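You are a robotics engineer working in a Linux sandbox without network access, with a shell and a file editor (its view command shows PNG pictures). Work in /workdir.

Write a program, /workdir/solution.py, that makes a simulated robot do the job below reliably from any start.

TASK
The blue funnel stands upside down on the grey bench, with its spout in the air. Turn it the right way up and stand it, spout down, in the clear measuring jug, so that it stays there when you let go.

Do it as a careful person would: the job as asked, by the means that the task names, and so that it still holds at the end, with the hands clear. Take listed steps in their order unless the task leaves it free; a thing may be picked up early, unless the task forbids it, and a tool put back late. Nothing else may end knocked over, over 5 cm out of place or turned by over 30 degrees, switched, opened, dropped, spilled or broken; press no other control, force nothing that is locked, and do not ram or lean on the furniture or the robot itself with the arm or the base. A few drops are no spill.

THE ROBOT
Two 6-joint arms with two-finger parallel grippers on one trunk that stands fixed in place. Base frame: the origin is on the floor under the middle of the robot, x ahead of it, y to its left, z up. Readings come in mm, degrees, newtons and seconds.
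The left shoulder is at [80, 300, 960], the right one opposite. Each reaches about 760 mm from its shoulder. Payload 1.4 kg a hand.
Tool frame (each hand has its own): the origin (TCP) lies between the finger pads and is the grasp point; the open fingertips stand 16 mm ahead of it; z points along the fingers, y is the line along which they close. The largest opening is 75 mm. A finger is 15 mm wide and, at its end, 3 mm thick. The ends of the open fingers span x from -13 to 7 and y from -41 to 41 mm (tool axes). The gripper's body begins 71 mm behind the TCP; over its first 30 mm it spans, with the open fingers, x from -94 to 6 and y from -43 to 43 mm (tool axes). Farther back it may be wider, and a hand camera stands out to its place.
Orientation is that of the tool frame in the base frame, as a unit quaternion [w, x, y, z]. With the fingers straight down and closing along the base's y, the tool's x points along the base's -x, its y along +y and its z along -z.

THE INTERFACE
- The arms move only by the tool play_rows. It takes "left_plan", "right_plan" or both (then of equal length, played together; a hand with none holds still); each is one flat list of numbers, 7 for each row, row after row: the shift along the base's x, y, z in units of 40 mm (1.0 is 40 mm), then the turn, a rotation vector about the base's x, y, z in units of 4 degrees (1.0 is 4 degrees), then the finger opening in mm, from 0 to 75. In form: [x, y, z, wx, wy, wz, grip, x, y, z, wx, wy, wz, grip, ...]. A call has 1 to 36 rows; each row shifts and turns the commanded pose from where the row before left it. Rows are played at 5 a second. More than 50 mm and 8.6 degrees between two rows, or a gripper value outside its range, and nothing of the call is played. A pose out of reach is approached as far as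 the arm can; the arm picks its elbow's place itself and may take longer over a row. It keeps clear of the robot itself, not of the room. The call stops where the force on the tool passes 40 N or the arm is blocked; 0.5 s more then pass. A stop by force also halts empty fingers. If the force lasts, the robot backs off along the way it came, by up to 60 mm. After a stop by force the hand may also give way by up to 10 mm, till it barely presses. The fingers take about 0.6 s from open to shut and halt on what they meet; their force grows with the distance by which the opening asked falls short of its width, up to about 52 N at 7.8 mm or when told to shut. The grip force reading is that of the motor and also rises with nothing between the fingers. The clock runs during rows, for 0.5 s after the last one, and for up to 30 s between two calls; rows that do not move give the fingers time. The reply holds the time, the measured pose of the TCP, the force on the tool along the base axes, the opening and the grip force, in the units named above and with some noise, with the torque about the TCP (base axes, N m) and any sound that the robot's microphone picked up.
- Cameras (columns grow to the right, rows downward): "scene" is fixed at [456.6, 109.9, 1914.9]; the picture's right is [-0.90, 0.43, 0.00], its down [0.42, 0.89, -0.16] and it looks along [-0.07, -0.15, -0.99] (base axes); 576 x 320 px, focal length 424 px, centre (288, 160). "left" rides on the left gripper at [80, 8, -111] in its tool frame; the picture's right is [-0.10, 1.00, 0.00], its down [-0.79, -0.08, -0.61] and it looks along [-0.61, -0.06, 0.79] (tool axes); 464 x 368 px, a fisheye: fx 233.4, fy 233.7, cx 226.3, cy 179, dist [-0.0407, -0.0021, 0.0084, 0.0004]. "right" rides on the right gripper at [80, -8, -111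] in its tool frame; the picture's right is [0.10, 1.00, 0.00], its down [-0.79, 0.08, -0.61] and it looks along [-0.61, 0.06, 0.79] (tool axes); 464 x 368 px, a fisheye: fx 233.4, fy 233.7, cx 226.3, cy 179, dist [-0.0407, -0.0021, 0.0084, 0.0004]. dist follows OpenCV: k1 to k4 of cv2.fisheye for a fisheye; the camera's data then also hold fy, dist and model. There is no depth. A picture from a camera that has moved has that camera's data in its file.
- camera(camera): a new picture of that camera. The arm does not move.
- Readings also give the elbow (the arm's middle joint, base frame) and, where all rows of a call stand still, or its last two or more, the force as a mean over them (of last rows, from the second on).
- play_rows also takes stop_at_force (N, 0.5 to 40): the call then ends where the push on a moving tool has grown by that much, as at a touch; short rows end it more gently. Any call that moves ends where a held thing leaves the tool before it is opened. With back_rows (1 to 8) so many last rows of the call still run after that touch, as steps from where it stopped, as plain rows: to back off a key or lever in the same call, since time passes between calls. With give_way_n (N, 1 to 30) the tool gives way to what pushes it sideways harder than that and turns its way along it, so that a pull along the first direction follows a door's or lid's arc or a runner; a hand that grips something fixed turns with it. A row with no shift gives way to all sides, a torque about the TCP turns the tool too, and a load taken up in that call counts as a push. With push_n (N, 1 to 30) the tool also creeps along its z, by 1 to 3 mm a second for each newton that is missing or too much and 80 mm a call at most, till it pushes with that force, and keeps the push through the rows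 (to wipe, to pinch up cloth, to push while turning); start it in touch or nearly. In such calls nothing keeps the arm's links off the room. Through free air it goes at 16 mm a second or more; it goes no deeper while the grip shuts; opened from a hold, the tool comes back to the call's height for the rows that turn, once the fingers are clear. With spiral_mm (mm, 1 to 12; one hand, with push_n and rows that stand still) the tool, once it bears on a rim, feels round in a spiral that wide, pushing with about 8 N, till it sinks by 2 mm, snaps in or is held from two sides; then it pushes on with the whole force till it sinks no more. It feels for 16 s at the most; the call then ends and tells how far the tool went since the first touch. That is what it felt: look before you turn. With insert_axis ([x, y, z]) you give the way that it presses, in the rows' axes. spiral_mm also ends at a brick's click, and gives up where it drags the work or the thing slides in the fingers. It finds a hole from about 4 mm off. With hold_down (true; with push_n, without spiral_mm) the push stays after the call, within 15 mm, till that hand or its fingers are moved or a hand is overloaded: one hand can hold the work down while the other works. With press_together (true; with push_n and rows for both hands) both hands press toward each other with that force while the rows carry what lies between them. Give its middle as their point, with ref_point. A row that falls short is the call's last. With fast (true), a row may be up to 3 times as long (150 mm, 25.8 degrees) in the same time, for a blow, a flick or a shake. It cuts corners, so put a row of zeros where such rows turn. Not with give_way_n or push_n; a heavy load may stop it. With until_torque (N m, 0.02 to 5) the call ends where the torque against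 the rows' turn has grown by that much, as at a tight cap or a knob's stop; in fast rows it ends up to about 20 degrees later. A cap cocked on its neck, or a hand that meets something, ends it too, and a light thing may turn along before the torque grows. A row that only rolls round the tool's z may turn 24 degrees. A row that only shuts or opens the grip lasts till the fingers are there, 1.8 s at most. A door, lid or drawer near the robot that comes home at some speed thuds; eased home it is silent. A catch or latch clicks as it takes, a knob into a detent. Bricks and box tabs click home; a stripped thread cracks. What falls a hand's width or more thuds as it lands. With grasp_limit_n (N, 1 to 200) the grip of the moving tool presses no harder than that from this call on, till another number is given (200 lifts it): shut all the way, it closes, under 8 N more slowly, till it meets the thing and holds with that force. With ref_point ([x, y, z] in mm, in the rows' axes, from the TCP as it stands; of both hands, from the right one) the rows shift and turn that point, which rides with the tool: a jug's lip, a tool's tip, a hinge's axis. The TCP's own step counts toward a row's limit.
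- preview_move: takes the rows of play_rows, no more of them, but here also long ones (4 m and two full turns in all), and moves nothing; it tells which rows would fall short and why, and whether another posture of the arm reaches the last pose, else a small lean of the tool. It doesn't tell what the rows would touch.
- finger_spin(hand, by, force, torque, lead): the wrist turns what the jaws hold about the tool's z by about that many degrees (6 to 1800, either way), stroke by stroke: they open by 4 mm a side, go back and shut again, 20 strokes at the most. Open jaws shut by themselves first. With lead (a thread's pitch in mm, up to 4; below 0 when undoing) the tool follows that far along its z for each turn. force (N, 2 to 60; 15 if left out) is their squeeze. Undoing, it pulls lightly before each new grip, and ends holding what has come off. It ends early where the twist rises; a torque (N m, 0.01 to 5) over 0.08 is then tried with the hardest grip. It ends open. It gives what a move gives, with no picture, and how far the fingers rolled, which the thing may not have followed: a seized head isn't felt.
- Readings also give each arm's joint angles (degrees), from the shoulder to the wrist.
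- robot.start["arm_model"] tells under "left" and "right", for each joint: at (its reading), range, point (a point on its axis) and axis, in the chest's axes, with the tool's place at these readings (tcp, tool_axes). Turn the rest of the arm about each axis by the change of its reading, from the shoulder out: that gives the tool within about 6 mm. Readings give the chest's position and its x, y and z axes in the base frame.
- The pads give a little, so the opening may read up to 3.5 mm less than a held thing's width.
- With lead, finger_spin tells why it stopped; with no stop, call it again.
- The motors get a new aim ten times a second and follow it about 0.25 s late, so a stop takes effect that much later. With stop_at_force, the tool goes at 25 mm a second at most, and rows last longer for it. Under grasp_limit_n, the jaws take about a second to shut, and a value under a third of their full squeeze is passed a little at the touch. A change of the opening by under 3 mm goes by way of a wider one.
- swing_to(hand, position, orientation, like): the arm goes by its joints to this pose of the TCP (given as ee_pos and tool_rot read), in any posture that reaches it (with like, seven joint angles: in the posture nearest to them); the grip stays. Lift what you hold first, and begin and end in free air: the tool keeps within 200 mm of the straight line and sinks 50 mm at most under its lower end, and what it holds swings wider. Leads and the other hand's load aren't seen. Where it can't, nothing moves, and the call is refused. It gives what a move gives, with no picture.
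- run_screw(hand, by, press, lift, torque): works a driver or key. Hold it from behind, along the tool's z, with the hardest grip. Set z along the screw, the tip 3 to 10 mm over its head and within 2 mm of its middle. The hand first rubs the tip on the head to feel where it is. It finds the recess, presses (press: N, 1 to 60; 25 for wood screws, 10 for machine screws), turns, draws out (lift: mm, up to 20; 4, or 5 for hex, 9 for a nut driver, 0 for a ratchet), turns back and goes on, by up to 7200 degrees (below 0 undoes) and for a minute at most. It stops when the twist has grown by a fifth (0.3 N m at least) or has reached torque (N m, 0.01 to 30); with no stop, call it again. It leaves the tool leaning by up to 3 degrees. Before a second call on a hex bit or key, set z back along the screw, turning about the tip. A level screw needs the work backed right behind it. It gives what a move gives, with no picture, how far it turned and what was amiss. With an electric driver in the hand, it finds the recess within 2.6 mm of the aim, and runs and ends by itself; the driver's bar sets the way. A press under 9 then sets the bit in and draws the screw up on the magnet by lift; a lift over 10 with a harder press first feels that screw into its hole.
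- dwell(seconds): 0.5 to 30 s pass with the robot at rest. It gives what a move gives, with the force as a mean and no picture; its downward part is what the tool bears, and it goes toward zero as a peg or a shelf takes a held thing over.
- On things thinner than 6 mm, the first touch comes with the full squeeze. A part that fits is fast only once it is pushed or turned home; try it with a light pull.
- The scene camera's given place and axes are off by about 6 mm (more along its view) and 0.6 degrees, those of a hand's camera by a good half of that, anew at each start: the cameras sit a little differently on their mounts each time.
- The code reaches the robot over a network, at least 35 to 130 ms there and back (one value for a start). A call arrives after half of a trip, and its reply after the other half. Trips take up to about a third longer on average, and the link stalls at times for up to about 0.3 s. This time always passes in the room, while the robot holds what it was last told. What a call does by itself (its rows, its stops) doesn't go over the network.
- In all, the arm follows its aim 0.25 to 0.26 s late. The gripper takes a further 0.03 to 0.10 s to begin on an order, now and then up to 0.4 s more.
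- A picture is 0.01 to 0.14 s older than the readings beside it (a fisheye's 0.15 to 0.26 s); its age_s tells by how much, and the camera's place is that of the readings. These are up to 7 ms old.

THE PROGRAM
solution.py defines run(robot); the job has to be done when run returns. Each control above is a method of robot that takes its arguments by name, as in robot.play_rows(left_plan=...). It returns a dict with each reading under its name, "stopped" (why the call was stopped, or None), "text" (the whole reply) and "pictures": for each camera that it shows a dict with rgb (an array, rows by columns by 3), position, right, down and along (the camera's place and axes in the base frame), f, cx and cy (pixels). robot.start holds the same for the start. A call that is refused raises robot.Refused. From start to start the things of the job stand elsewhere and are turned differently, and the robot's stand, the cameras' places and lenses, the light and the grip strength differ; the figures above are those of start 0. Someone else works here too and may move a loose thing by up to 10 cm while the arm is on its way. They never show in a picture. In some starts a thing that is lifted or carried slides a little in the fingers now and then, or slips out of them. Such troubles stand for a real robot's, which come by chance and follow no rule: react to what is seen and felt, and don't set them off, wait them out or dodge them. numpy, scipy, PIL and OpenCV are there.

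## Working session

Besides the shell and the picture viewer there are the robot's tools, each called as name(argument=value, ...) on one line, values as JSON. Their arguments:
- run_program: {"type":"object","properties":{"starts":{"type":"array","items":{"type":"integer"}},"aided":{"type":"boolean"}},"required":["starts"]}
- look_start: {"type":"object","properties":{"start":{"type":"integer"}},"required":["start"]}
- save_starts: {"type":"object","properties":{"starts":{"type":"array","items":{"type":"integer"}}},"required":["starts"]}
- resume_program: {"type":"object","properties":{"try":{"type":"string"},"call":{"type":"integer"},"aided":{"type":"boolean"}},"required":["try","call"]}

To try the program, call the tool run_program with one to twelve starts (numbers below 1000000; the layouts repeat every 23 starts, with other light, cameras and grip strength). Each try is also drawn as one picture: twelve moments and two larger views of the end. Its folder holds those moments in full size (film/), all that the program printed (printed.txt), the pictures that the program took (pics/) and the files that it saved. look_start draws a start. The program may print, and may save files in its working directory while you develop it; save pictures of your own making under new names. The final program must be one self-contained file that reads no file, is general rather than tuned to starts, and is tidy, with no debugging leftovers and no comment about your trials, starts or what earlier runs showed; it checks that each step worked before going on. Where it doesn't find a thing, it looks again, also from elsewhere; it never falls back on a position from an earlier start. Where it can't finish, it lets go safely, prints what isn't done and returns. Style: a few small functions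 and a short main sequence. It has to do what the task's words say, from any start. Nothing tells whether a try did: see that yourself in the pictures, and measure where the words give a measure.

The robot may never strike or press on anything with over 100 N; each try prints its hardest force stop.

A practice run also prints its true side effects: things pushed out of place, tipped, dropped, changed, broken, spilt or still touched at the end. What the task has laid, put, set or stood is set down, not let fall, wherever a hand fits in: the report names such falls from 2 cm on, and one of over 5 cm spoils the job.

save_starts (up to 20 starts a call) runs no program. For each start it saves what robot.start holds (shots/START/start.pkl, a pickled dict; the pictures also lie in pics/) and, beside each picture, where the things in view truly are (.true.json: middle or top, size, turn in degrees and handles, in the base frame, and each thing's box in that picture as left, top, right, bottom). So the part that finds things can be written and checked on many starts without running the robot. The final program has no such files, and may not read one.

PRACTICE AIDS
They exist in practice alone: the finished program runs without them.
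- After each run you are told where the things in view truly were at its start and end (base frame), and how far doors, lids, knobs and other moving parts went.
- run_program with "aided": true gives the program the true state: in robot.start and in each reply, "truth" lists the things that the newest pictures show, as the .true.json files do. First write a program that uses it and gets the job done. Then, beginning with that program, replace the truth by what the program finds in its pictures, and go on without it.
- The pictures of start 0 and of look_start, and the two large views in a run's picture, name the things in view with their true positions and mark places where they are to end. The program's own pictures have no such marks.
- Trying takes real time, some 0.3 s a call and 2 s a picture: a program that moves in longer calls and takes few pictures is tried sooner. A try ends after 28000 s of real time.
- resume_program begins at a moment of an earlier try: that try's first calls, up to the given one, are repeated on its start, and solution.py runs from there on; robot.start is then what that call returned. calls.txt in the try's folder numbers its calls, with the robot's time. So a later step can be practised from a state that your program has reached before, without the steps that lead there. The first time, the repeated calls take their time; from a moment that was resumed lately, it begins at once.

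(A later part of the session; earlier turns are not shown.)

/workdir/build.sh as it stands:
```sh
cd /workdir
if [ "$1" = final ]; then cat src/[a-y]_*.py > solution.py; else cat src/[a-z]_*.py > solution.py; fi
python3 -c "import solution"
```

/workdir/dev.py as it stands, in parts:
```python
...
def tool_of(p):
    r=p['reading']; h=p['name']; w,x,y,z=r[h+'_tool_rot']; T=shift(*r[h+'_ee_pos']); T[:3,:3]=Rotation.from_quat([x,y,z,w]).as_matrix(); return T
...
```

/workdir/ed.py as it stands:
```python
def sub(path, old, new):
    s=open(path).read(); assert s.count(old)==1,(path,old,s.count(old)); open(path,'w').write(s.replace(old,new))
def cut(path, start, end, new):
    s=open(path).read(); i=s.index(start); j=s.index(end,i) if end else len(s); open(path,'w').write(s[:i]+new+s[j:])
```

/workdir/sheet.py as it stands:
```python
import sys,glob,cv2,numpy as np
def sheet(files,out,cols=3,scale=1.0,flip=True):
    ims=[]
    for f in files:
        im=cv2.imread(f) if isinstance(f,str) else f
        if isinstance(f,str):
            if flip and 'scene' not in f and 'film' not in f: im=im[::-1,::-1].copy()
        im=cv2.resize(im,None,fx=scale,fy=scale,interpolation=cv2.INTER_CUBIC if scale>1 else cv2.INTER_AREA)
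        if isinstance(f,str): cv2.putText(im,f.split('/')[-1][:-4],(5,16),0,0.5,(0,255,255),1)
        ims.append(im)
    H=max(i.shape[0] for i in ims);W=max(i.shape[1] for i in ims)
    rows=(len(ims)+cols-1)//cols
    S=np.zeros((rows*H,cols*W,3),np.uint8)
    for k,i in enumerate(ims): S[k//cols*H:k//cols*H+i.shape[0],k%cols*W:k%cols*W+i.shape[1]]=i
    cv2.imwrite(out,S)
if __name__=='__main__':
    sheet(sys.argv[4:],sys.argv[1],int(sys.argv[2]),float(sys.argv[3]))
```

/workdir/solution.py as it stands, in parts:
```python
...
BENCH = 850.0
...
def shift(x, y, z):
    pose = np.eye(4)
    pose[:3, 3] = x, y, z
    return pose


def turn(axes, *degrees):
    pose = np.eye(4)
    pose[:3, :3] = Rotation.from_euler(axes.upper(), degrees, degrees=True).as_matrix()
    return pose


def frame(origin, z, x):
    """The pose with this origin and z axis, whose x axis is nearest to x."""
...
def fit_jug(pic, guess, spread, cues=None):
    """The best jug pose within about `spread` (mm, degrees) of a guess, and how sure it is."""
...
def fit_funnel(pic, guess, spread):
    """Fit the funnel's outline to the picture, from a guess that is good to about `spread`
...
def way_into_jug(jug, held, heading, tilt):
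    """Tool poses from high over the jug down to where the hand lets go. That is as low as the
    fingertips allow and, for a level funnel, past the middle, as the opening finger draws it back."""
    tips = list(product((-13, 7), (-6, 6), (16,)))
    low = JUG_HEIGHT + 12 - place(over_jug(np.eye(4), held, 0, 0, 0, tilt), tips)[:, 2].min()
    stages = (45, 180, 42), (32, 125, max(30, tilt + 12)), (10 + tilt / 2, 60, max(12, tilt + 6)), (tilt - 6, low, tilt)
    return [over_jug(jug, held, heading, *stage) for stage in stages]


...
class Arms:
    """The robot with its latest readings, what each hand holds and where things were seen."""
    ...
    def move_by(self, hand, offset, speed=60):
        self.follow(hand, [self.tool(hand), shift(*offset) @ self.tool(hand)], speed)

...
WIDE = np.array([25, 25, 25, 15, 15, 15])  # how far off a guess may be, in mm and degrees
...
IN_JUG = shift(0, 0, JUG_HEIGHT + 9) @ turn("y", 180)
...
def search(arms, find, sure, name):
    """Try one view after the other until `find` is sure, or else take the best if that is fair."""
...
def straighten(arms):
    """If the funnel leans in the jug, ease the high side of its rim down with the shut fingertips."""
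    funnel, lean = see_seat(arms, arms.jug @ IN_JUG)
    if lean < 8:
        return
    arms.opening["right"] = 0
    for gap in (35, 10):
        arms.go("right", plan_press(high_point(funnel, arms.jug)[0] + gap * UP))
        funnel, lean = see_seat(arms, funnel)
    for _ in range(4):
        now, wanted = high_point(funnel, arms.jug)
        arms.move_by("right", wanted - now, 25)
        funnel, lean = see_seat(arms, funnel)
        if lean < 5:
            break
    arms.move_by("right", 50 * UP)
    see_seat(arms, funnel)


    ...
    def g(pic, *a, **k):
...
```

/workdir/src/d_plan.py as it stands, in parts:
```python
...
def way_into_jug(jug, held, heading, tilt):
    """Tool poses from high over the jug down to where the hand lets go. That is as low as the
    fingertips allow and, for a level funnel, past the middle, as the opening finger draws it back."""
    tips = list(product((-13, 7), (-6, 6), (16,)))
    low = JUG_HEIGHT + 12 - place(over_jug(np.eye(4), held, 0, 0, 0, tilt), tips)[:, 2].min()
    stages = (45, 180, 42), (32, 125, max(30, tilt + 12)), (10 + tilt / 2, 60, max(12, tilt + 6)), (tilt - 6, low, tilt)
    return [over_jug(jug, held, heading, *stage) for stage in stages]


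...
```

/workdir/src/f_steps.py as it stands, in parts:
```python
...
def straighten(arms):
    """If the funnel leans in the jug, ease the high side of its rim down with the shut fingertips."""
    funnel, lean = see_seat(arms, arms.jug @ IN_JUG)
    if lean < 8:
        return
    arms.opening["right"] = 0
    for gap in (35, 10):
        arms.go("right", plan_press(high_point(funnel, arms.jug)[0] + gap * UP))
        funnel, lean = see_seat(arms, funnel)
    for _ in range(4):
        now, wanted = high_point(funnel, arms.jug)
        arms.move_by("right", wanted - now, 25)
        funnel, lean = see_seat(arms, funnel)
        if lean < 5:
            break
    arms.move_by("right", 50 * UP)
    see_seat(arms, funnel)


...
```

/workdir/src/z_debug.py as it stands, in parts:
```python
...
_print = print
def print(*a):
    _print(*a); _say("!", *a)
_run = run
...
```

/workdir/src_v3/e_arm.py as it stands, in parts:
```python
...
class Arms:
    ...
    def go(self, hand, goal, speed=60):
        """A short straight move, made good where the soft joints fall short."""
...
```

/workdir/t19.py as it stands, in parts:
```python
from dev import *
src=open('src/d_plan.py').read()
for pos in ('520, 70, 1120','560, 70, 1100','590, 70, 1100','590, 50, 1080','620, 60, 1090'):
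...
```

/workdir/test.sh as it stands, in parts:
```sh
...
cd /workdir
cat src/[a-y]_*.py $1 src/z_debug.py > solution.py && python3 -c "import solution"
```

```bash
cd /workdir && grep -h -E "^(before|seat)" runs/041*/trace.txt; tail -42 runs/041_start202/trace.txt | grep -v -E "fit_|see_funnel" | cut -c1-170
```

```text
before [  6.   -2.3 179.5] 0.5934442972330402
seat lean 2.9 high az 45 tip-high [-124.7  -32.8   43.6] TRUE 1 jug [638.0, -166.0, 922.0] 0
before [  5.2  -1.5 175.1] 0.06616390902638719
seat lean 5.3 high az 11 tip-high [-145.1  -12.4   52.2] TRUE 3 jug [512.0, -315.0, 922.0] 0
before [  4.8   0.  181.2] 0.627737709029721
seat lean 5.6 high az 6 tip-high [-133.5   -5.9   56.3] TRUE 4 jug [519.0, -101.0, 922.0] 0
52 camera right pic 18
53 t92 right 12 [ 554.8 -195.4 1116.6] q [ 17   3 101  10  89 -81] F [-3 -1 -3] o 7.9 59.9
54 t93 right 4 [ 557.3 -193.  1110.3] q [ 17   4 100  11  89 -80] F [-4 -1 -2] o 7.9 59.6
55 camera right pic 19
56 t97 right 15 [ 573.7 -187.1 1062. ] q [ 17  18  81  34  88 -80] F [-5 -2 -3] o 7.9 60.6
57 camera right pic 20
58 t100 right 11 [ 587.5 -188.2 1044.6] q [ 16  32  57  56  87 -81] F [-4  0 -2] o 7.9 59.9
59 t102 right 4 [ 587.1 -188.2 1042.3] q [ 16  32  57  56  87 -81] F [-5  0 -4] o 7.9 60.1
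60 camera right pic 21
61 t103 right 4 [ 589.5 -187.5 1041.4] q [ 16  33  57  56  87 -81] F [-1  0  0] o 7.9 59.8
62 t105 right 4 [ 590.  -187.8 1034.4] q [ 16  33  58  55  87 -82] F [2 0 2] o 7.9 59.8
63 t106 right 4 [ 588.9 -187.5 1034. ] q [ 16  33  58  55  87 -82] F [-5 -2 -3] o 7.9 59.5
64 camera right pic 22
65 t108 right 4 [ 590.2 -186.6 1039.7] q [ 16  34  55  57  87 -82] F [-6 -2 -3] o 7.9 59.9
66 t109 right 4 [ 590.2 -186.8 1037. ] q [ 16  35  53  59  88 -81] F [-6 -2 -4] o 7.9 60.1
67 camera right pic 23
before [  6.   -2.3 179.5] 0.5934442972330402
68 t112 right 9 [ 584.9 -188.9 1039. ] q [ 16  35  52  61  88 -81] F [-1  1 -2] o 50.2 0.1
69 t114 right 9 [ 557.3 -195.5 1077.9] q [ 16  30  52  66  88 -81] F [1 0 0] o 50.2 0.1
70 camera right pic 24
seat lean 2.9 high az 45 tip-high [-124.7  -32.8   43.6] TRUE 1 jug [638.0, -166.0, 922.0] 0
71 t116 right 0 [ 557.3 -195.4 1078. ] q [ 16  30  52  66  88 -81] F [ 1  0 -1] o 50.2 0.0
72 t117 right 5 [ 557.3 -195.5 1078.1] q [ 16  30  52  66  88 -81] F [ 1 -1  0] o 74.9 0.0
73 t120 right 9 [ 519.6 -208.4 1142.7] q [ 16  28  38  82  87 -81] F [-3  0 -3] o 74.9 0.0
74 t125 right 23 [ 270.3 -392.9 1091.4] q [-29 -19  96  77  76 -26] F [ 2 -1  2] o 74.9 0.0
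75 camera scene pic 25
! Done: the funnel stands in the jug.
```

```bash
cd /workdir && cat > resume_tail.txt <<'E'

def _run(robot):
    arms = Arms(robot); arms.opening["right"] = 50
    out = robot.camera(camera="right"); pic = out["pictures"]["right"]
    tj = [t for t in out["truth"] if t["name"] == "measuring jug"][0]
    jug = shift(*tj["centre"][:2], BENCH) @ turn("z", tj["yaw"]) @ shift(-15, 0, 0)
    fu, q = max((fit_funnel(pic, shift(0, 0, dz) @ jug @ IN_JUG, WIDE) for dz in (-20, 0, 20)), key=itemgetter(1))
    arms.jug, _ = fit_jug(pic, shift(*(fu[:3, 3] - (jug @ IN_JUG)[:3, 3])) @ jug, np.array([8, 8, 6, 3, 3, 5]))
    straighten(arms)
    print(*[l for l in _OUT if l.startswith("seat")], sep="\n")
E
python3 - <<'E'
from ed import *
sub('src/z_debug.py','''def print(*a):
    _print(*a); _say''','''def print(*a, **k):
    _print(*a, **k); _say''')
E
sh build.sh; cat resume_tail.txt >> solution.py; tail -6 runs/040_start216/calls.txt; tail -6 runs/040_start213/calls.txt
```

```text
50 90.0 s play_rows
51 90.2 s camera
52 95.7 s play_rows
53 96.7 s dwell
54 98.7 s play_rows
55 98.7 s camera
55 99.8 s play_rows
56 99.9 s camera
57 104.7 s play_rows
58 105.8 s dwell
59 108.0 s play_rows
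60 108.1 s camera
```

resume_program(try="039_start202", call=52, aided=true)

```text
start 202: the program ran to its end; ended at 110 s after 15 calls; force stops 0; side effects: none; picture: runs/042_start202/film.png
truly, at the start (base frame, mm): funnel middle [465.0, 202.0, 912.0], turned -69.0 degrees; measuring jug middle [638.0, -166.0, 922.0], turned 86.0 degrees; steel coupon middle [770.0, 210.0, 851.0], turned 174.0 degrees; safety drawer middle [758.0, 172.0, 734.0], slid to 0.0 (shut 0.0, open 400.0); steel coupon middle [790.0, 90.0, 851.0], turned -175.0 degrees
truly, at the end (base frame, mm): funnel middle [641.0, -176.0, 942.0], turned 53.0 degrees; measuring jug middle [632.0, -168.0, 922.0], turned 87.0 degrees; steel coupon middle [922.0, -217.0, 858.0], turned 92.0 degrees; blue stock tray middle [970.0, -210.0, 870.0], turned 92.0 degrees; steel coupon middle [790.0, 90.0, 851.0], turned -175.0 degrees; steel coupon middle [1018.0, -213.0, 858.0], turned 93.0 degrees; steel coupon middle [1018.0, -214.0, 855.0], turned 91.0 degrees; steel coupon middle [770.0, 210.0, 851.0], turned 174.0 degrees
truly, parts that move: safety drawer slides from 0 (shut) to 400 (open) mm: 0 at the start, 0 to 0 on the way, 0 at the end
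seat lean 20.1 high az 0 tip-high [-141.8    3.2   30.4] TRUE 19 jug [638.0, -166.0, 922.0] 0
seat lean 20.0 high az -1 tip-high [ 8.8  1.9 31.2] TRUE 19 jug [638.0, -166.0, 922.0] 0
seat lean 19.4 high az -1 tip-high [-0.8 -3.4 10.9] TRUE 19 jug [638.0, -166.0, 922.0] 0
seat lean 8.0 high az -9 tip-high [0.7 5.8 2.5] TRUE 10 jug [638.0, -167.0, 922.0] 0
seat lean 3.2 high az -4 tip-high [ 1.2  1.2 -2.4] TRUE 3 jug [635.0, -167.0, 922.0] 0
seat lean 3.0 high az 39 tip-high [  2.6 -43.6  43.2] TRUE 3 jug [632.0, -168.0, 922.0] 0
```

```bash
cd /workdir && python3 - <<'E'
from ed import *
sub('src/f_steps.py','arms.move_by("right", wanted - now, 25)','arms.move_by("right", 0.85 * (wanted - now), 25)')
sub('src/f_steps.py','if lean < 5:','if lean < 6:')
E
sh build.sh; sed -i 's/(tilt - 6, low, tilt)/(tilt - 13, low, tilt)/' solution.py; grep -c "tilt - 13" solution.py
```

```text
1
```

run_program(starts=[230,231,232,233,234,235,236,237,238,239,240,241], aided=true)

```text
start 230: the program ran to its end; ended at 130 s after 72 calls; force stops 0; side effects: none; picture: runs/043_start230/film.png
truly, at the start (base frame, mm): funnel middle [503.0, 179.0, 912.0], turned 37.0 degrees; measuring jug middle [495.0, -115.0, 922.0], turned 105.0 degrees; steel coupon middle [720.0, 260.0, 851.0], turned 174.0 degrees; steel coupon middle [740.0, 140.0, 851.0], turned -175.0 degrees
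truly, at the end (base frame, mm): funnel middle [456.0, -167.0, 944.0], turned -43.0 degrees; measuring jug middle [451.0, -131.0, 922.0], turned 102.0 degrees
Done: the funnel stands in the jug.

start 231: the program ran to its end; ended at 109 s after 58 calls; force stops 0; side effects: none; picture: runs/043_start231/film.png
truly, at the start (base frame, mm): funnel middle [477.0, 156.0, 912.0], turned -135.0 degrees; measuring jug middle [698.0, -158.0, 922.0], turned 52.0 degrees; steel coupon middle [770.0, 160.0, 851.0], turned 174.0 degrees; safety drawer middle [758.0, 122.0, 734.0], slid to 0.0 (shut 0.0, open 400.0)
truly, at the end (base frame, mm): funnel middle [679.0, -160.0, 943.0], turned 91.0 degrees; measuring jug middle [694.0, -160.0, 922.0], turned 52.0 degrees
truly, parts that move: safety drawer slides from 0 (shut) to 400 (open) mm: 0 at the start, 0 to 0 on the way, 0 at the end
Done: the funnel stands in the jug.

start 232: the program ran to its end; ended at 118 s after 70 calls; force stops 0; side effects: none; picture: runs/043_start232/film.png
truly, at the start (base frame, mm): funnel middle [506.0, 248.0, 912.0], turned -86.0 degrees; measuring jug middle [444.0, -25.0, 922.0], turned -145.0 degrees; steel coupon middle [720.0, 260.0, 851.0], turned 174.0 degrees; steel coupon middle [740.0, 140.0, 851.0], turned -175.0 degrees
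truly, at the end (base frame, mm): funnel middle [450.0, -10.0, 943.0], turned 145.0 degrees; measuring jug middle [445.0, -25.0, 922.0], turned -145.0 degrees
Done: the funnel stands in the jug.

start 233: the program ran to its end; ended at 105 s after 57 calls; force stops 0; side effects: none; picture: runs/043_start233/film.png
truly, at the start (base frame, mm): funnel middle [639.0, 123.0, 912.0], turned -143.0 degrees; measuring jug middle [633.0, -128.0, 922.0], turned -67.0 degrees; steel coupon middle [820.0, 210.0, 851.0], turned 174.0 degrees
truly, at the end (base frame, mm): funnel middle [630.0, -109.0, 942.0], turned 115.0 degrees; measuring jug middle [633.0, -128.0, 922.0], turned -67.0 degrees
Done: the funnel stands in the jug.

start 234: the program ran to its end; ended at 123 s after 70 calls; force stops 0; side effects: none; picture: runs/043_start234/film.png
truly, at the start (base frame, mm): funnel middle [501.0, 182.0, 912.0], turned 86.0 degrees; measuring jug middle [513.0, -194.0, 922.0], turned -155.0 degrees; steel coupon middle [770.0, 160.0, 851.0], turned 174.0 degrees; safety drawer middle [758.0, 122.0, 734.0], slid to 0.0 (shut 0.0, open 400.0)
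truly, at the end (base frame, mm): funnel middle [536.0, -196.0, 942.0], turned -90.0 degrees; measuring jug middle [512.0, -194.0, 922.0], turned -155.0 degrees
truly, parts that move: safety drawer slides from 0 (shut) to 400 (open) mm: 0 at the start, 0 to 0 on the way, 0 at the end
Done: the funnel stands in the jug.

start 235: the program ran to its end; ended at 109 s after 64 calls; force stops 0; side effects: none; picture: runs/043_start235/film.png
truly, at the start (base frame, mm): funnel middle [482.0, 192.0, 912.0], turned -69.0 degrees; measuring jug middle [586.0, -126.0, 922.0], turned -153.0 degrees; steel coupon middle [770.0, 210.0, 851.0], turned 174.0 degrees; safety drawer middle [758.0, 172.0, 734.0], slid to 0.0 (shut 0.0, open 400.0); steel coupon middle [790.0, 90.0, 851.0], turned -175.0 degrees
truly, at the end (base frame, mm): funnel middle [604.0, -105.0, 943.0], turned 61.0 degrees; measuring jug middle [586.0, -125.0, 922.0], turned -153.0 degrees
truly, parts that move: safety drawer slides from 0 (shut) to 400 (open) mm: 0 at the start, 0 to 0 on the way, 0 at the end
Done: the funnel stands in the jug.

start 236: the program ran to its end; ended at 134 s after 73 calls; force stops 0; side effects: none; picture: runs/043_start236/film.png
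truly, at the start (base frame, mm): funnel middle [444.0, 95.0, 912.0], turned -73.0 degrees; measuring jug middle [513.0, -315.0, 922.0], turned -49.0 degrees; steel coupon middle [720.0, 160.0, 851.0], turned 174.0 degrees; safety drawer middle [708.0, 122.0, 734.0], slid to 0.0 (shut 0.0, open 400.0); steel coupon middle [740.0, 40.0, 851.0], turned -175.0 degrees
truly, at the end (base frame, mm): funnel middle [521.0, -299.0, 943.0], turned 26.0 degrees; measuring jug middle [513.0, -315.0, 922.0], turned -49.0 degrees
truly, parts that move: safety drawer slides from 0 (shut) to 400 (open) mm: 0 at the start, 0 to 0 on the way, 0 at the end
Done: the funnel stands in the jug.

start 237: the program ran to its end; ended at 116 s after 67 calls; force stops 0; side effects: none; picture: runs/043_start237/film.png
truly, at the start (base frame, mm): funnel middle [536.0, 56.0, 912.0], turned -115.0 degrees; measuring jug middle [551.0, -161.0, 922.0], turned 78.0 degrees; steel coupon middle [770.0, 260.0, 851.0], turned 174.0 degrees; steel coupon middle [790.0, 140.0, 851.0], turned -175.0 degrees
truly, at the end (base frame, mm): funnel middle [559.0, -163.0, 943.0], turned 81.0 degrees; measuring jug middle [551.0, -161.0, 922.0], turned 78.0 degrees
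Done: the funnel stands in the jug.

start 238: the program ran to its end; ended at 123 s after 68 calls; force stops 0; side effects: none; picture: runs/043_start238/film.png
truly, at the start (base frame, mm): funnel middle [549.0, 213.0, 912.0], turned 165.0 degrees; measuring jug middle [609.0, -168.0, 922.0], turned -4.0 degrees; steel coupon middle [770.0, 260.0, 851.0], turned 174.0 degrees; steel coupon middle [790.0, 140.0, 851.0], turned -175.0 degrees
truly, at the end (base frame, mm): funnel middle [591.0, -162.0, 942.0], turned 145.0 degrees; measuring jug middle [609.0, -168.0, 922.0], turned -4.0 degrees
Done: the funnel stands in the jug.

start 239: the program ran to its end; ended at 132 s after 77 calls; force stops 0; side effects: none; picture: runs/043_start239/film.png
truly, at the start (base frame, mm): funnel middle [528.0, 173.0, 912.0], turned -89.0 degrees; measuring jug middle [519.0, -101.0, 922.0], turned 170.0 degrees; steel coupon middle [720.0, 260.0, 851.0], turned 174.0 degrees; steel coupon middle [740.0, 140.0, 851.0], turned -175.0 degrees
truly, at the end (base frame, mm): funnel middle [519.0, -103.0, 942.0], turned 103.0 degrees; measuring jug middle [505.0, -121.0, 922.0], turned -180.0 degrees
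Done: the funnel stands in the jug.

start 240: the program ran to its end; ended at 101 s after 57 calls; force stops 0; side effects: none; picture: runs/043_start240/film.png
truly, at the start (base frame, mm): funnel middle [565.0, 234.0, 912.0], turned -75.0 degrees; measuring jug middle [516.0, -73.0, 922.0], turned 154.0 degrees; steel coupon middle [770.0, 260.0, 851.0], turned 174.0 degrees; steel coupon middle [790.0, 140.0, 851.0], turned -175.0 degrees
truly, at the end (base frame, mm): funnel middle [536.0, -67.0, 943.0], turned 92.0 degrees; measuring jug middle [516.0, -72.0, 922.0], turned 154.0 degrees
55 right ['right hand out of reach, approached as far as the arm can: row 6 (row 6: joint 4 at its end (1 is 
Done: the funnel stands in the jug.

start 241: the program ran to its end; ended at 127 s after 71 calls; force stops 0; side effects: none; picture: runs/043_start241/film.png
truly, at the start (base frame, mm): funnel middle [635.0, 116.0, 912.0], turned -103.0 degrees; measuring jug middle [615.0, -170.0, 922.0], turned -176.0 degrees; steel coupon middle [820.0, 210.0, 851.0], turned 174.0 degrees
truly, at the end (base frame, mm): funnel middle [640.0, -162.0, 942.0], turned 73.0 degrees; measuring jug middle [616.0, -170.0, 922.0], turned -176.0 degrees
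Done: the funnel stands in the jug.
```

```bash
cd /workdir && cat > seats.py <<'E'
import sys,glob,re,numpy as np
for d in sorted(sum([glob.glob(f'runs/{a}*') for a in sys.argv[1:]],[])):
    L=[l for l in open(d+'/trace.txt') if l.startswith('seat')]
    if not L: print(d,'no seat'); continue
    o=[];j0=None
    for l in L:
        m=re.match(r'seat lean (\S+) high az (\S+) tip-high \[(.*?)\] TRUE (\S+) jug ?(?:\[(.*?)\] (\S+))?',l)
        j=np.array([float(x) for x in m[5].split(',')]) if m[5] else None
        if j0 is None: j0=j
        tip=np.round([float(x) for x in m[3].split()]).astype(int)
        o.append('%.0f/%s'%(float(m[1]),m[4])+(' az%s'%m[2] if l is L[0] else ' (%d %d %d)'%tuple(tip))+(' j%.0f'%np.linalg.norm(j-j0) if j is not None and np.linalg.norm(j-j0)>1.5 else '')+(' JT'+m[6] if m[6] not in ('0',None) else ''))
    print(d[5:],'x%.0f'%j0[0] if j0 is not None else '',' | '.join(o))
E
python3 seats.py 043
```

```text
043_start230 x495 20/19 az3 | 20/19 (1 7 31) | 19/19 (-1 -2 9) | 18/18 (-2 2 -2) | 16/17 (-2 5 -1) | 14/16 (-1 11 1) | 14/15 (-1 9 1) | 18/15 (1 17 -2) j20
043_start231 x694 3/4 az116
043_start232 x445 9/8 az16 | 9/8 (1 31 27) | 8/8 (0 -12 12) | 8/8 (-3 -10 6) | 4/1 (1 -44 7) | 6/1 (5 -51 56)
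043_start233 x633 6/5 az-26
043_start234 x513 13/12 az5 | 12/12 (5 -2 33) | 11/12 (-1 4 13) | 7/10 (-4 20 7) | 5/8 (-5 16 7) | 9/8 (-5 -16 46)
043_start235 x586 5/3 az45
043_start236 x513 10/7 az4 | 9/7 (5 10 39) | 6/7 (3 6 10) | 5/7 (1 3 5) | 8/7 (-3 -16 51)
043_start237 x551 10/9 az7 | 8/9 (3 6 32) | 7/9 (0 10 8) | 6/8 (-2 11 0) | 12/8 (-1 -6 54)
043_start238 x609 6/4 az-2
043_start239 x519 15/19 az49 | 19/19 (6 -1 34) | 20/19 (4 0 10) | 8/6 (-13 12 6) j4 | 8/5 (-11 10 7) j4 | 7/5 (-8 6 6) j4 | 6/5 (-17 18 6) j4 | 8/5 (-29 25 8) j22
043_start240 x516 5/4 az-8
043_start241 x616 10/9 az-19 | 8/9 (11 12 38) | 8/9 (-2 -9 4) | 4/5 (-5 -10 0) | 6/5 (-23 -34 46)
```

```bash
cd /workdir && cat > t27.py <<'E'
from dev import *
import sys,re,os
np.set_printoptions(precision=0,suppress=True,linewidth=200)
wrap=lambda a:(a+180)%360-180
rows=[]
for d in sorted(glob.glob('runs/0[2-9][0-9]_*')):
    if not os.path.exists(d+'/log.pkl'): continue
    src=open(d+'/solution.py').read()
    if '[0, 14, 22, 30, 38, 46, 50]' not in src: continue
    if len(sys.argv)>1 and d[5:8] not in sys.argv[1:]: continue
    m=re.search(r'\(tilt ([-+]) (\d+), low',src)
    off=int(m[1]+m[2]) if m else 99
    LOG,PICS=pickle.load(open(d+'/log.pkl','rb'))
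    jl=[i for i,l in enumerate(LOG) if l['fn']=='fit_jug' and PICS[l['pic']]['name']=='right' and 2<PICS[l['pic']]['reading']['right_opening']<25]
    if not jl or jl[-1]+1>=len(LOG): continue
    j=jl[-1]; jug=LOG[j]['out'][0]; before=LOG[j-1]['out'][0]; after=LOG[j+1]['out'][0]
    pb=PICS[LOG[j]['pic']]; pa=PICS[LOG[j+1]['pic']]
    if not pb['truth']: continue
    tool=tool_of(pb)
    F=frame(jug[:3,3],jug[:3,2],tool[:3,3]-before[:3,3])
    az=lambda v:np.degrees(np.arctan2(v[1],v[0]))
    a=inv(F)@after; b=inv(F)@before
    tr=lambda p,n:[t for t in p['truth'] if t['name']==n][0]
    try: t=tr(pa,'funnel'); tj=tr(pa,'measuring jug'); t0=tr(pb,'funnel'); tj0=tr(pb,'measuring jug')
    except IndexError: continue
    hand=az(F[:3,0]); lean=180-t['tilt']; g=inv(before)@tool
    u=F[:2,0]/norm(F[:2,0])
    fall=(np.array(t['centre'])-t0['centre'])
    rows.append(dict(name=d[5:],off=off,lean=lean,s=lean*np.cos(np.radians(az(-a[:3,2]))),lip=wrap(tj['yaw']+180-hand),tab=wrap(t0['yaw']-hand),bx=b[0,3],by=b[1,3],bz=b[2,3],bt=np.degrees(np.arcsin(-b[0,2])),tt=180-t0['tilt'],gr=np.hypot(*g[:2,3]),gz=g[2,3],op=pb['reading']['right_opening'],fz=fall[2],fx=fall[:2]@u,jm=norm(np.array(tj['centre'])-tj0['centre']),ga=np.degrees(np.arcsin(np.hypot(*g[:2,2])))))
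pickle.dump(rows,open('rows.pkl','wb'))
for off in sorted({r['off'] for r in rows}):
    R=[r for r in rows if r['off']==off]
    print(off,len(R),sorted(round(r['s']) for r in R),'jug moved',sorted(round(r['jm']) for r in R if r['jm']>2))
keys=['bx','by','bz','bt','tt','gr','gz','op','fz','ga']
s=np.array([r['s'] for r in rows])
print({k:round(np.corrcoef(s,[r[k] for r in rows])[0,1],2) for k in keys},'lip',np.corrcoef(s,[np.cos(np.radians(r['lip'])) for r in rows])[0,1].round(2),'tab',np.corrcoef(s,[np.cos(np.radians(r['tab'])) for r in rows])[0,1].round(2))
for r in sorted(rows,key=lambda r:-abs(r['s']))[:14]: print(r['name'],*['%s=%.0f'%(k,v) for k,v in r.items() if k!='name'])
E
python3 t27.py
```

```text
-13 12 [-2, 2, 4, 4, 4, 7, 8, 8, 9, 11, 12, 19] jug moved [4]
-9 72 [-9, -8, -4, -3, -3, 0, 0, 0, 1, 1, 1, 1, 1, 2, 2, 2, 2, 2, 3, 3, 3, 3, 3, 3, 3, 3, 3, 4, 5, 5, 5, 5, 5, 5, 5, 5, 5, 5, 5, 6, 6, 6, 6, 7, 7, 7, 7, 7, 7, 8, 8, 8, 8, 8, 9, 9, 9, 10, 11, 11, 11, 11, 12, 12, 12, 13, 14, 15, 15, 16, 19, 19] jug moved [3, 3, 4, 9]
-6 15 [-4, -2, 0, 0, 2, 2, 3, 3, 4, 5, 6, 7, 8, 9, 9] jug moved []
-5 12 [1, 1, 1, 2, 2, 3, 4, 5, 6, 7, 9, 14] jug moved [4, 10]
99 12 [-9, -3, -2, 0, 0, 1, 1, 2, 7, 8, 12, 18] jug moved [2, 4, 5]
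{'bx': np.float64(-0.15), 'by': np.float64(-0.04), 'bz': np.float64(0.21), 'bt': np.float64(-0.01), 'tt': np.float64(-0.18), 'gr': np.float64(-0.04), 'gz': np.float64(0.22), 'op': np.float64(-0.06), 'fz': np.float64(-0.13), 'ga': np.float64(-0.16)} lip 0.05 tab -0.04
029_start6 off=-9 lean=20 s=19 lip=-49 tab=176 bx=-9 by=-2 bz=179 bt=-0 tt=2 gr=54 gz=4 op=6 fz=-23 fx=-11 jm=0 ga=23
043_start230 off=-13 lean=19 s=19 lip=84 tab=121 bx=-14 by=1 bz=179 bt=-1 tt=3 gr=58 gz=6 op=6 fz=-26 fx=-9 jm=0 ga=26
034_start114 off=-9 lean=19 s=19 lip=-80 tab=-102 bx=-10 by=-1 bz=181 bt=1 tt=2 gr=53 gz=4 op=8 fz=-24 fx=-11 jm=0 ga=27
021_start18 off=99 lean=18 s=18 lip=74 tab=-138 bx=-9 by=1 bz=183 bt=6 tt=5 gr=55 gz=5 op=5 fz=-27 fx=-5 jm=1 ga=25
036_start129 off=-9 lean=19 s=16 lip=-118 tab=57 bx=-9 by=-1 bz=175 bt=1 tt=2 gr=53 gz=1 op=7 fz=-22 fx=-8 jm=1 ga=27
036_start125 off=-9 lean=19 s=15 lip=128 tab=-110 bx=-11 by=-1 bz=177 bt=0 tt=2 gr=56 gz=2 op=4 fz=-22 fx=-7 jm=1 ga=24
029_start7 off=-9 lean=15 s=15 lip=64 tab=-123 bx=-9 by=1 bz=180 bt=0 tt=2 gr=55 gz=6 op=7 fz=-24 fx=-8 jm=0 ga=28
030_start11 off=-9 lean=14 s=14 lip=161 tab=-109 bx=-8 by=0 bz=180 bt=-0 tt=4 gr=53 gz=4 op=7 fz=-25 fx=-11 jm=1 ga=28
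038_start141 off=-5 lean=14 s=14 lip=-86 tab=-69 bx=2 by=2 bz=190 bt=6 tt=5 gr=56 gz=7 op=7 fz=-34 fx=-13 jm=1 ga=28
029_start9 off=-9 lean=15 s=13 lip=147 tab=-143 bx=-8 by=1 bz=176 bt=-0 tt=3 gr=52 gz=4 op=5 fz=-22 fx=-6 jm=0 ga=27
021_start24 off=99 lean=12 s=12 lip=29 tab=-89 bx=-6 by=-0 bz=201 bt=13 tt=11 gr=55 gz=4 op=6 fz=-47 fx=7 jm=1 ga=26
043_start234 off=-13 lean=12 s=12 lip=-166 tab=77 bx=-13 by=-0 bz=177 bt=0 tt=2 gr=54 gz=4 op=7 fz=-27 fx=-4 jm=0 ga=27
036_start128 off=-9 lean=12 s=12 lip=106 tab=104 bx=-9 by=-0 bz=182 bt=1 tt=2 gr=55 gz=5 op=7 fz=-31 fx=-6 jm=1 ga=28
034_start115 off=-9 lean=12 s=12 lip=85 tab=115 bx=-9 by=-0 bz=182 bt=0 tt=3 gr=55 gz=5 op=8 fz=-27 fx=-6 jm=1 ga=28
```

```bash
cd /workdir && sh build.sh; sed -i 's/(tilt - 6, low, tilt)/(tilt + 1, low, tilt)/; s/if lean < 8:/if lean < 80:/' solution.py; grep -c -E "tilt \+ 1, low|lean < 80" solution.py
```

```text
2
```

run_program(starts=[230,231,232,233,234,235,236,237,238,239,240,241], aided=true)

```text
start 230: the program ran to its end; ended at 97 s after 52 calls; force stops 0; side effects: none; picture: runs/044_start230/film.png
truly, at the start (base frame, mm): funnel middle [503.0, 179.0, 912.0], turned 37.0 degrees; measuring jug middle [495.0, -115.0, 922.0], turned 105.0 degrees; steel coupon middle [720.0, 260.0, 851.0], turned 174.0 degrees; steel coupon middle [740.0, 140.0, 851.0], turned -175.0 degrees
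truly, at the end (base frame, mm): funnel middle [508.0, -132.0, 943.0], turned -38.0 degrees; measuring jug middle [495.0, -115.0, 922.0], turned 105.0 degrees
50 right ['right hand out of reach, approached as far as the arm can: row 7 (row 7: joint 4 at its end (1 is 
Done: the funnel stands in the jug.

start 231: the program ran to its end; ended at 101 s after 57 calls; force stops 0; side effects: none; picture: runs/044_start231/film.png
truly, at the start (base frame, mm): funnel middle [477.0, 156.0, 912.0], turned -135.0 degrees; measuring jug middle [698.0, -158.0, 922.0], turned 52.0 degrees; steel coupon middle [770.0, 160.0, 851.0], turned 174.0 degrees; safety drawer middle [758.0, 122.0, 734.0], slid to 0.0 (shut 0.0, open 400.0)
truly, at the end (base frame, mm): funnel middle [693.0, -157.0, 943.0], turned 93.0 degrees; measuring jug middle [698.0, -158.0, 922.0], turned 52.0 degrees
truly, parts that move: safety drawer slides from 0 (shut) to 400 (open) mm: 0 at the start, 0 to 0 on the way, 0 at the end
Done: the funnel stands in the jug.

start 232: the program ran to its end; ended at 91 s after 51 calls; force stops 0; side effects: none; picture: runs/044_start232/film.png
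truly, at the start (base frame, mm): funnel middle [506.0, 248.0, 912.0], turned -86.0 degrees; measuring jug middle [444.0, -25.0, 922.0], turned -145.0 degrees; steel coupon middle [720.0, 260.0, 851.0], turned 174.0 degrees; steel coupon middle [740.0, 140.0, 851.0], turned -175.0 degrees
truly, at the end (base frame, mm): funnel middle [456.0, -8.0, 942.0], turned 101.0 degrees; measuring jug middle [444.0, -25.0, 922.0], turned -145.0 degrees
Done: the funnel stands in the jug.

start 233: the program ran to its end; ended at 130 s after 70 calls; force stops 0; side effects: none; picture: runs/044_start233/film.png
truly, at the start (base frame, mm): funnel middle [639.0, 123.0, 912.0], turned -143.0 degrees; measuring jug middle [633.0, -128.0, 922.0], turned -67.0 degrees; steel coupon middle [820.0, 210.0, 851.0], turned 174.0 degrees
truly, at the end (base frame, mm): funnel middle [624.0, -105.0, 942.0], turned 128.0 degrees; measuring jug middle [633.0, -128.0, 922.0], turned -67.0 degrees
Trouble in carry_on: the right hand cannot reach there
68 right ['right hand out of reach, approached as far as the arm can: row 5 (row 5: joint 4 at its end (1 is 
Done: the funnel stands in the jug.

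start 234: the program ran to its end; ended at 105 s after 62 calls; force stops 0; side effects: none; picture: runs/044_start234/film.png
truly, at the start (base frame, mm): funnel middle [501.0, 182.0, 912.0], turned 86.0 degrees; measuring jug middle [513.0, -194.0, 922.0], turned -155.0 degrees; steel coupon middle [770.0, 160.0, 851.0], turned 174.0 degrees; safety drawer middle [758.0, 122.0, 734.0], slid to 0.0 (shut 0.0, open 400.0)
truly, at the end (base frame, mm): funnel middle [529.0, -193.0, 942.0], turned -97.0 degrees; measuring jug middle [513.0, -194.0, 922.0], turned -155.0 degrees
truly, parts that move: safety drawer slides from 0 (shut) to 400 (open) mm: 0 at the start, 0 to 0 on the way, 0 at the end
Done: the funnel stands in the jug.

start 235: the program ran to its end; ended at 113 s after 66 calls; force stops 0; side effects: none; picture: runs/044_start235/film.png
truly, at the start (base frame, mm): funnel middle [482.0, 192.0, 912.0], turned -69.0 degrees; measuring jug middle [586.0, -126.0, 922.0], turned -153.0 degrees; steel coupon middle [770.0, 210.0, 851.0], turned 174.0 degrees; safety drawer middle [758.0, 172.0, 734.0], slid to 0.0 (shut 0.0, open 400.0); steel coupon middle [790.0, 90.0, 851.0], turned -175.0 degrees
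truly, at the end (base frame, mm): funnel middle [589.0, -120.0, 941.0], turned 51.0 degrees; measuring jug middle [575.0, -129.0, 922.0], turned -153.0 degrees
truly, parts that move: safety drawer slides from 0 (shut) to 400 (open) mm: 0 at the start, 0 to 0 on the way, 0 at the end
Trouble in carry_on: the funnel has moved
Done: the funnel stands in the jug.

start 236: the program ran to its end; ended at 111 s after 62 calls; force stops 0; side effects: none; picture: runs/044_start236/film.png
truly, at the start (base frame, mm): funnel middle [444.0, 95.0, 912.0], turned -73.0 degrees; measuring jug middle [513.0, -315.0, 922.0], turned -49.0 degrees; steel coupon middle [720.0, 160.0, 851.0], turned 174.0 degrees; safety drawer middle [708.0, 122.0, 734.0], slid to 0.0 (shut 0.0, open 400.0); steel coupon middle [740.0, 40.0, 851.0], turned -175.0 degrees
truly, at the end (base frame, mm): funnel middle [512.0, -299.0, 943.0], turned 26.0 degrees; measuring jug middle [513.0, -315.0, 922.0], turned -49.0 degrees
truly, parts that move: safety drawer slides from 0 (shut) to 400 (open) mm: 0 at the start, 0 to 0 on the way, 0 at the end
Done: the funnel stands in the jug.

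start 237: the program ran to its end; ended at 98 s after 55 calls; force stops 0; side effects: none; picture: runs/044_start237/film.png
truly, at the start (base frame, mm): funnel middle [536.0, 56.0, 912.0], turned -115.0 degrees; measuring jug middle [551.0, -161.0, 922.0], turned 78.0 degrees; steel coupon middle [770.0, 260.0, 851.0], turned 174.0 degrees; steel coupon middle [790.0, 140.0, 851.0], turned -175.0 degrees
truly, at the end (base frame, mm): funnel middle [549.0, -164.0, 943.0], turned 84.0 degrees; measuring jug middle [551.0, -161.0, 922.0], turned 78.0 degrees
Done: the funnel stands in the jug.

start 238: the program ran to its end; ended at 116 s after 64 calls; force stops 0; side effects: none; picture: runs/044_start238/film.png
truly, at the start (base frame, mm): funnel middle [549.0, 213.0, 912.0], turned 165.0 degrees; measuring jug middle [609.0, -168.0, 922.0], turned -4.0 degrees; steel coupon middle [770.0, 260.0, 851.0], turned 174.0 degrees; steel coupon middle [790.0, 140.0, 851.0], turned -175.0 degrees
truly, at the end (base frame, mm): funnel middle [589.0, -160.0, 942.0], turned 145.0 degrees; measuring jug middle [609.0, -168.0, 922.0], turned -4.0 degrees
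Done: the funnel stands in the jug.

start 239: the program ran to its end; ended at 103 s after 57 calls; force stops 0; side effects: none; picture: runs/044_start239/film.png
truly, at the start (base frame, mm): funnel middle [528.0, 173.0, 912.0], turned -89.0 degrees; measuring jug middle [519.0, -101.0, 922.0], turned 170.0 degrees; steel coupon middle [720.0, 260.0, 851.0], turned 174.0 degrees; steel coupon middle [740.0, 140.0, 851.0], turned -175.0 degrees
truly, at the end (base frame, mm): funnel middle [527.0, -95.0, 942.0], turned 98.0 degrees; measuring jug middle [521.0, -100.0, 922.0], turned 170.0 degrees
Done: the funnel stands in the jug.

start 240: the program ran to its end; ended at 109 s after 62 calls; force stops 0; side effects: none; picture: runs/044_start240/film.png
truly, at the start (base frame, mm): funnel middle [565.0, 234.0, 912.0], turned -75.0 degrees; measuring jug middle [516.0, -73.0, 922.0], turned 154.0 degrees; steel coupon middle [770.0, 260.0, 851.0], turned 174.0 degrees; steel coupon middle [790.0, 140.0, 851.0], turned -175.0 degrees
truly, at the end (base frame, mm): funnel middle [529.0, -66.0, 943.0], turned 92.0 degrees; measuring jug middle [516.0, -73.0, 922.0], turned 154.0 degrees
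Trouble in carry_on: the funnel has moved
60 right ['right hand out of reach, approached as far as the arm can: row 4 (row 4: joint 4 at its end (1 is 
Done: the funnel stands in the jug.

start 241: the program ran to its end; ended at 110 s after 62 calls; force stops 0; side effects: none; picture: runs/044_start241/film.png
truly, at the start (base frame, mm): funnel middle [635.0, 116.0, 912.0], turned -103.0 degrees; measuring jug middle [615.0, -170.0, 922.0], turned -176.0 degrees; steel coupon middle [820.0, 210.0, 851.0], turned 174.0 degrees
truly, at the end (base frame, mm): funnel middle [635.0, -159.0, 943.0], turned 78.0 degrees; measuring jug middle [615.0, -170.0, 922.0], turned -176.0 degrees
59 right ['right hand out of reach, approached as far as the arm can: row 5 (row 5: joint 4 at its end (1 is 
Done: the funnel stands in the jug.
```

```bash
cd /workdir && python3 t27.py 044
```

```text
1 12 [-5, -5, 0, 1, 1, 2, 2, 2, 2, 2, 3, 3] jug moved [2, 11]
{'bx': np.float64(0.29), 'by': np.float64(-0.19), 'bz': np.float64(0.24), 'bt': np.float64(0.36), 'tt': np.float64(0.12), 'gr': np.float64(0.63), 'gz': np.float64(-0.58), 'op': np.float64(0.01), 'fz': np.float64(0.33), 'ga': np.float64(-0.43)} lip 0.35 tab 0.5
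044_start235 off=1 lean=6 s=-5 lip=-172 tab=-150 bx=0 by=2 bz=178 bt=-1 tt=3 gr=51 gz=6 op=6 fz=-25 fx=16 jm=11 ga=31
044_start239 off=1 lean=5 s=-5 lip=147 tab=-107 bx=0 by=-0 bz=180 bt=-0 tt=2 gr=53 gz=8 op=7 fz=-31 fx=2 jm=2 ga=29
044_start234 off=1 lean=4 s=3 lip=-167 tab=69 bx=-1 by=-2 bz=179 bt=0 tt=2 gr=55 gz=2 op=5 fz=-23 fx=-4 jm=0 ga=26
044_start231 off=1 lean=3 s=3 lip=40 tab=-100 bx=7 by=1 bz=186 bt=6 tt=5 gr=54 gz=3 op=8 fz=-32 fx=-8 jm=0 ga=30
044_start238 off=1 lean=2 s=2 lip=-19 tab=-48 bx=2 by=0 bz=182 bt=-0 tt=3 gr=56 gz=6 op=7 fz=-24 fx=-6 jm=0 ga=29
044_start233 off=1 lean=2 s=2 lip=-85 tab=-70 bx=3 by=2 bz=183 bt=3 tt=1 gr=54 gz=4 op=7 fz=-26 fx=-3 jm=0 ga=26
044_start241 off=1 lean=2 s=2 lip=171 tab=-115 bx=1 by=2 bz=178 bt=-0 tt=3 gr=57 gz=5 op=5 fz=-21 fx=-5 jm=0 ga=26
044_start230 off=1 lean=2 s=2 lip=84 tab=121 bx=-0 by=0 bz=181 bt=-1 tt=3 gr=58 gz=5 op=7 fz=-23 fx=-3 jm=0 ga=25
044_start240 off=1 lean=2 s=2 lip=129 tab=-113 bx=-1 by=-1 bz=175 bt=0 tt=2 gr=55 gz=1 op=6 fz=-18 fx=-0 jm=0 ga=20
044_start232 off=1 lean=1 s=1 lip=-178 tab=-111 bx=1 by=3 bz=178 bt=0 tt=3 gr=53 gz=3 op=6 fz=-23 fx=-3 jm=0 ga=28
044_start237 off=1 lean=1 s=1 lip=65 tab=-110 bx=-1 by=0 bz=178 bt=-1 tt=2 gr=57 gz=5 op=5 fz=-26 fx=-0 jm=0 ga=26
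044_start236 off=1 lean=0 s=0 lip=-52 tab=-158 bx=-1 by=-1 bz=176 bt=-0 tt=2 gr=52 gz=5 op=8 fz=-24 fx=-1 jm=0 ga=30
```

```bash
cd /workdir && grep -n -B14 -A6 "cannot reach" runs/044_start233/trace.txt | cut -c1-170; mkdir -p src_press && cp src/*.py src_press/ && cp src_v3/*.py src/ && python3 - <<'E'
from ed import *
sub('src/d_plan.py','(tilt - 6, low, tilt)','(tilt, low, tilt)')
sub('src/d_plan.py','''    """Tool poses from high over the jug down to where the hand lets go. That is as low as the
    fingertips allow and, for a level funnel, past the middle, as the opening finger draws it back."""''','''    """Tool poses from high over the jug down to where the hand lets go, as low as the fingertips allow."""''')
E
sh build.sh; diff -r src src_v3
```

```text
59-   fit_jug pic 13 [ 624.2 -114.1  840.8] [  5.  -1. 100.] d [ 9.   2.5 -9.2] [ 0.1  2.7 -7.6] q [64. 38.] 0.2s
60-43 t82 right 13 [ 556.8 -144.  1091.6] q [ 23   9  96  14  94 -80] F [-4 -1 -2] o 7.5 53.7
61-44 t84 right 5 [ 561.2 -140.5 1084.6] q [ 24  11  94  16  94 -79] F [-4 -2 -2] o 7.5 54.3
62-45 camera right pic 14
63-   see_funnel pic 14 [ 605.1 -127.4 1114.5] [ 48.  15. -86.] d [-1.9 -1.4  3.1] [-0.1 -3.1 -0.6] q 86
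64-   fit_jug pic 14 [ 624.3 -115.1  841.1] [  5.  -1. 100.] d [ 0.1 -1.   0.2] [ 0.3 -0.1  3.7] q [62. 38.] 0.2s
65-46 t88 right 17 [ 573.1 -134.  1036.9] q [ 22  28  66  47  90 -79] F [-5 -2 -3] o 7.3 53.8
66-47 t90 right 4 [ 573.5 -135.7 1036.3] q [ 22  28  66  47  90 -79] F [1 1 0] o 7.3 54.1
67-48 camera right pic 15
68-   see_funnel pic 15 [ 623.8 -120.8 1051.2] [ 19.   7. -98.] d [-0.7 -1.3  3.3] [-0.4 -2.6 -0.3] q 86
69-   fit_jug pic 15 [ 624.4 -120.3  840.6] [  4.   1. 100.] d [ 0.1 -5.2 -0.5] [-1.1 -0.3  1.7] q [47. 23.] 0.2s
70-49 t94 right 19 [ 542.7 -141.3 1113.2] q [ 25   3 108  -3  95 -81] F [5 1 1] o 7.3 54.1
71-50 t96 right 5 [ 539.2 -140.3 1122.8] q [ 25   2 108  -3  96 -82] F [ 3  0 -1] o 7.3 54.3
72-51 t97 right 4 [ 537.9 -137.6 1124.2] q [ 26   2 108  -3  96 -82] F [ 1 -1 -2] o 7.3 54.5
73:! Trouble in carry_on: the right hand cannot reach there
74-52 t98 right 0 [ 537.9 -137.6 1124.3] q [ 26   2 108  -3  96 -82] F [ 1 -1 -2] o 7.3 54.1
75-53 t100 right 5 [ 555.6 -140.4 1139.8] q [ 23   6  94  13  92 -82] F [-4 -1 -2] o 7.3 54.5
76-54 camera right pic 16
77-   see_funnel pic 16 [ 592.8 -126.7 1177.6] [ 63.  20. -75.] d [ 0.4  1.8 -0.7] [ 0.3 -0.4  0.2] q 84
78-   fit_jug pic 16 [ 623.5 -112.7  839.8] [  5.  -1. 100.] d [-0.9  7.5 -0.8] [ 1.3  0.4 -0. ] q [70. 42.] 0.2s
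79-55 t104 right 13 [ 559.6 -139.5 1085. ] q [ 22  14  86  26  90 -79] F [-5 -2 -4] o 7.3 53.5
diff -r src/d_plan.py src_v3/d_plan.py
141c141,142
<     """Tool poses from high over the jug down to where the hand lets go, as low as the fingertips allow."""
---
>     """Tool poses from high over the jug down to where the hand lets go. That is as low as the
>     fingertips allow and, for a level funnel, past the middle, as the opening finger draws it back."""
144c145
<     stages = (45, 180, 42), (32, 125, max(30, tilt + 12)), (10 + tilt / 2, 60, max(12, tilt + 6)), (tilt, low, tilt)
---
>     stages = (45, 180, 42), (32, 125, max(30, tilt + 12)), (10 + tilt / 2, 60, max(12, tilt + 6)), (tilt - 6, low, tilt)
```

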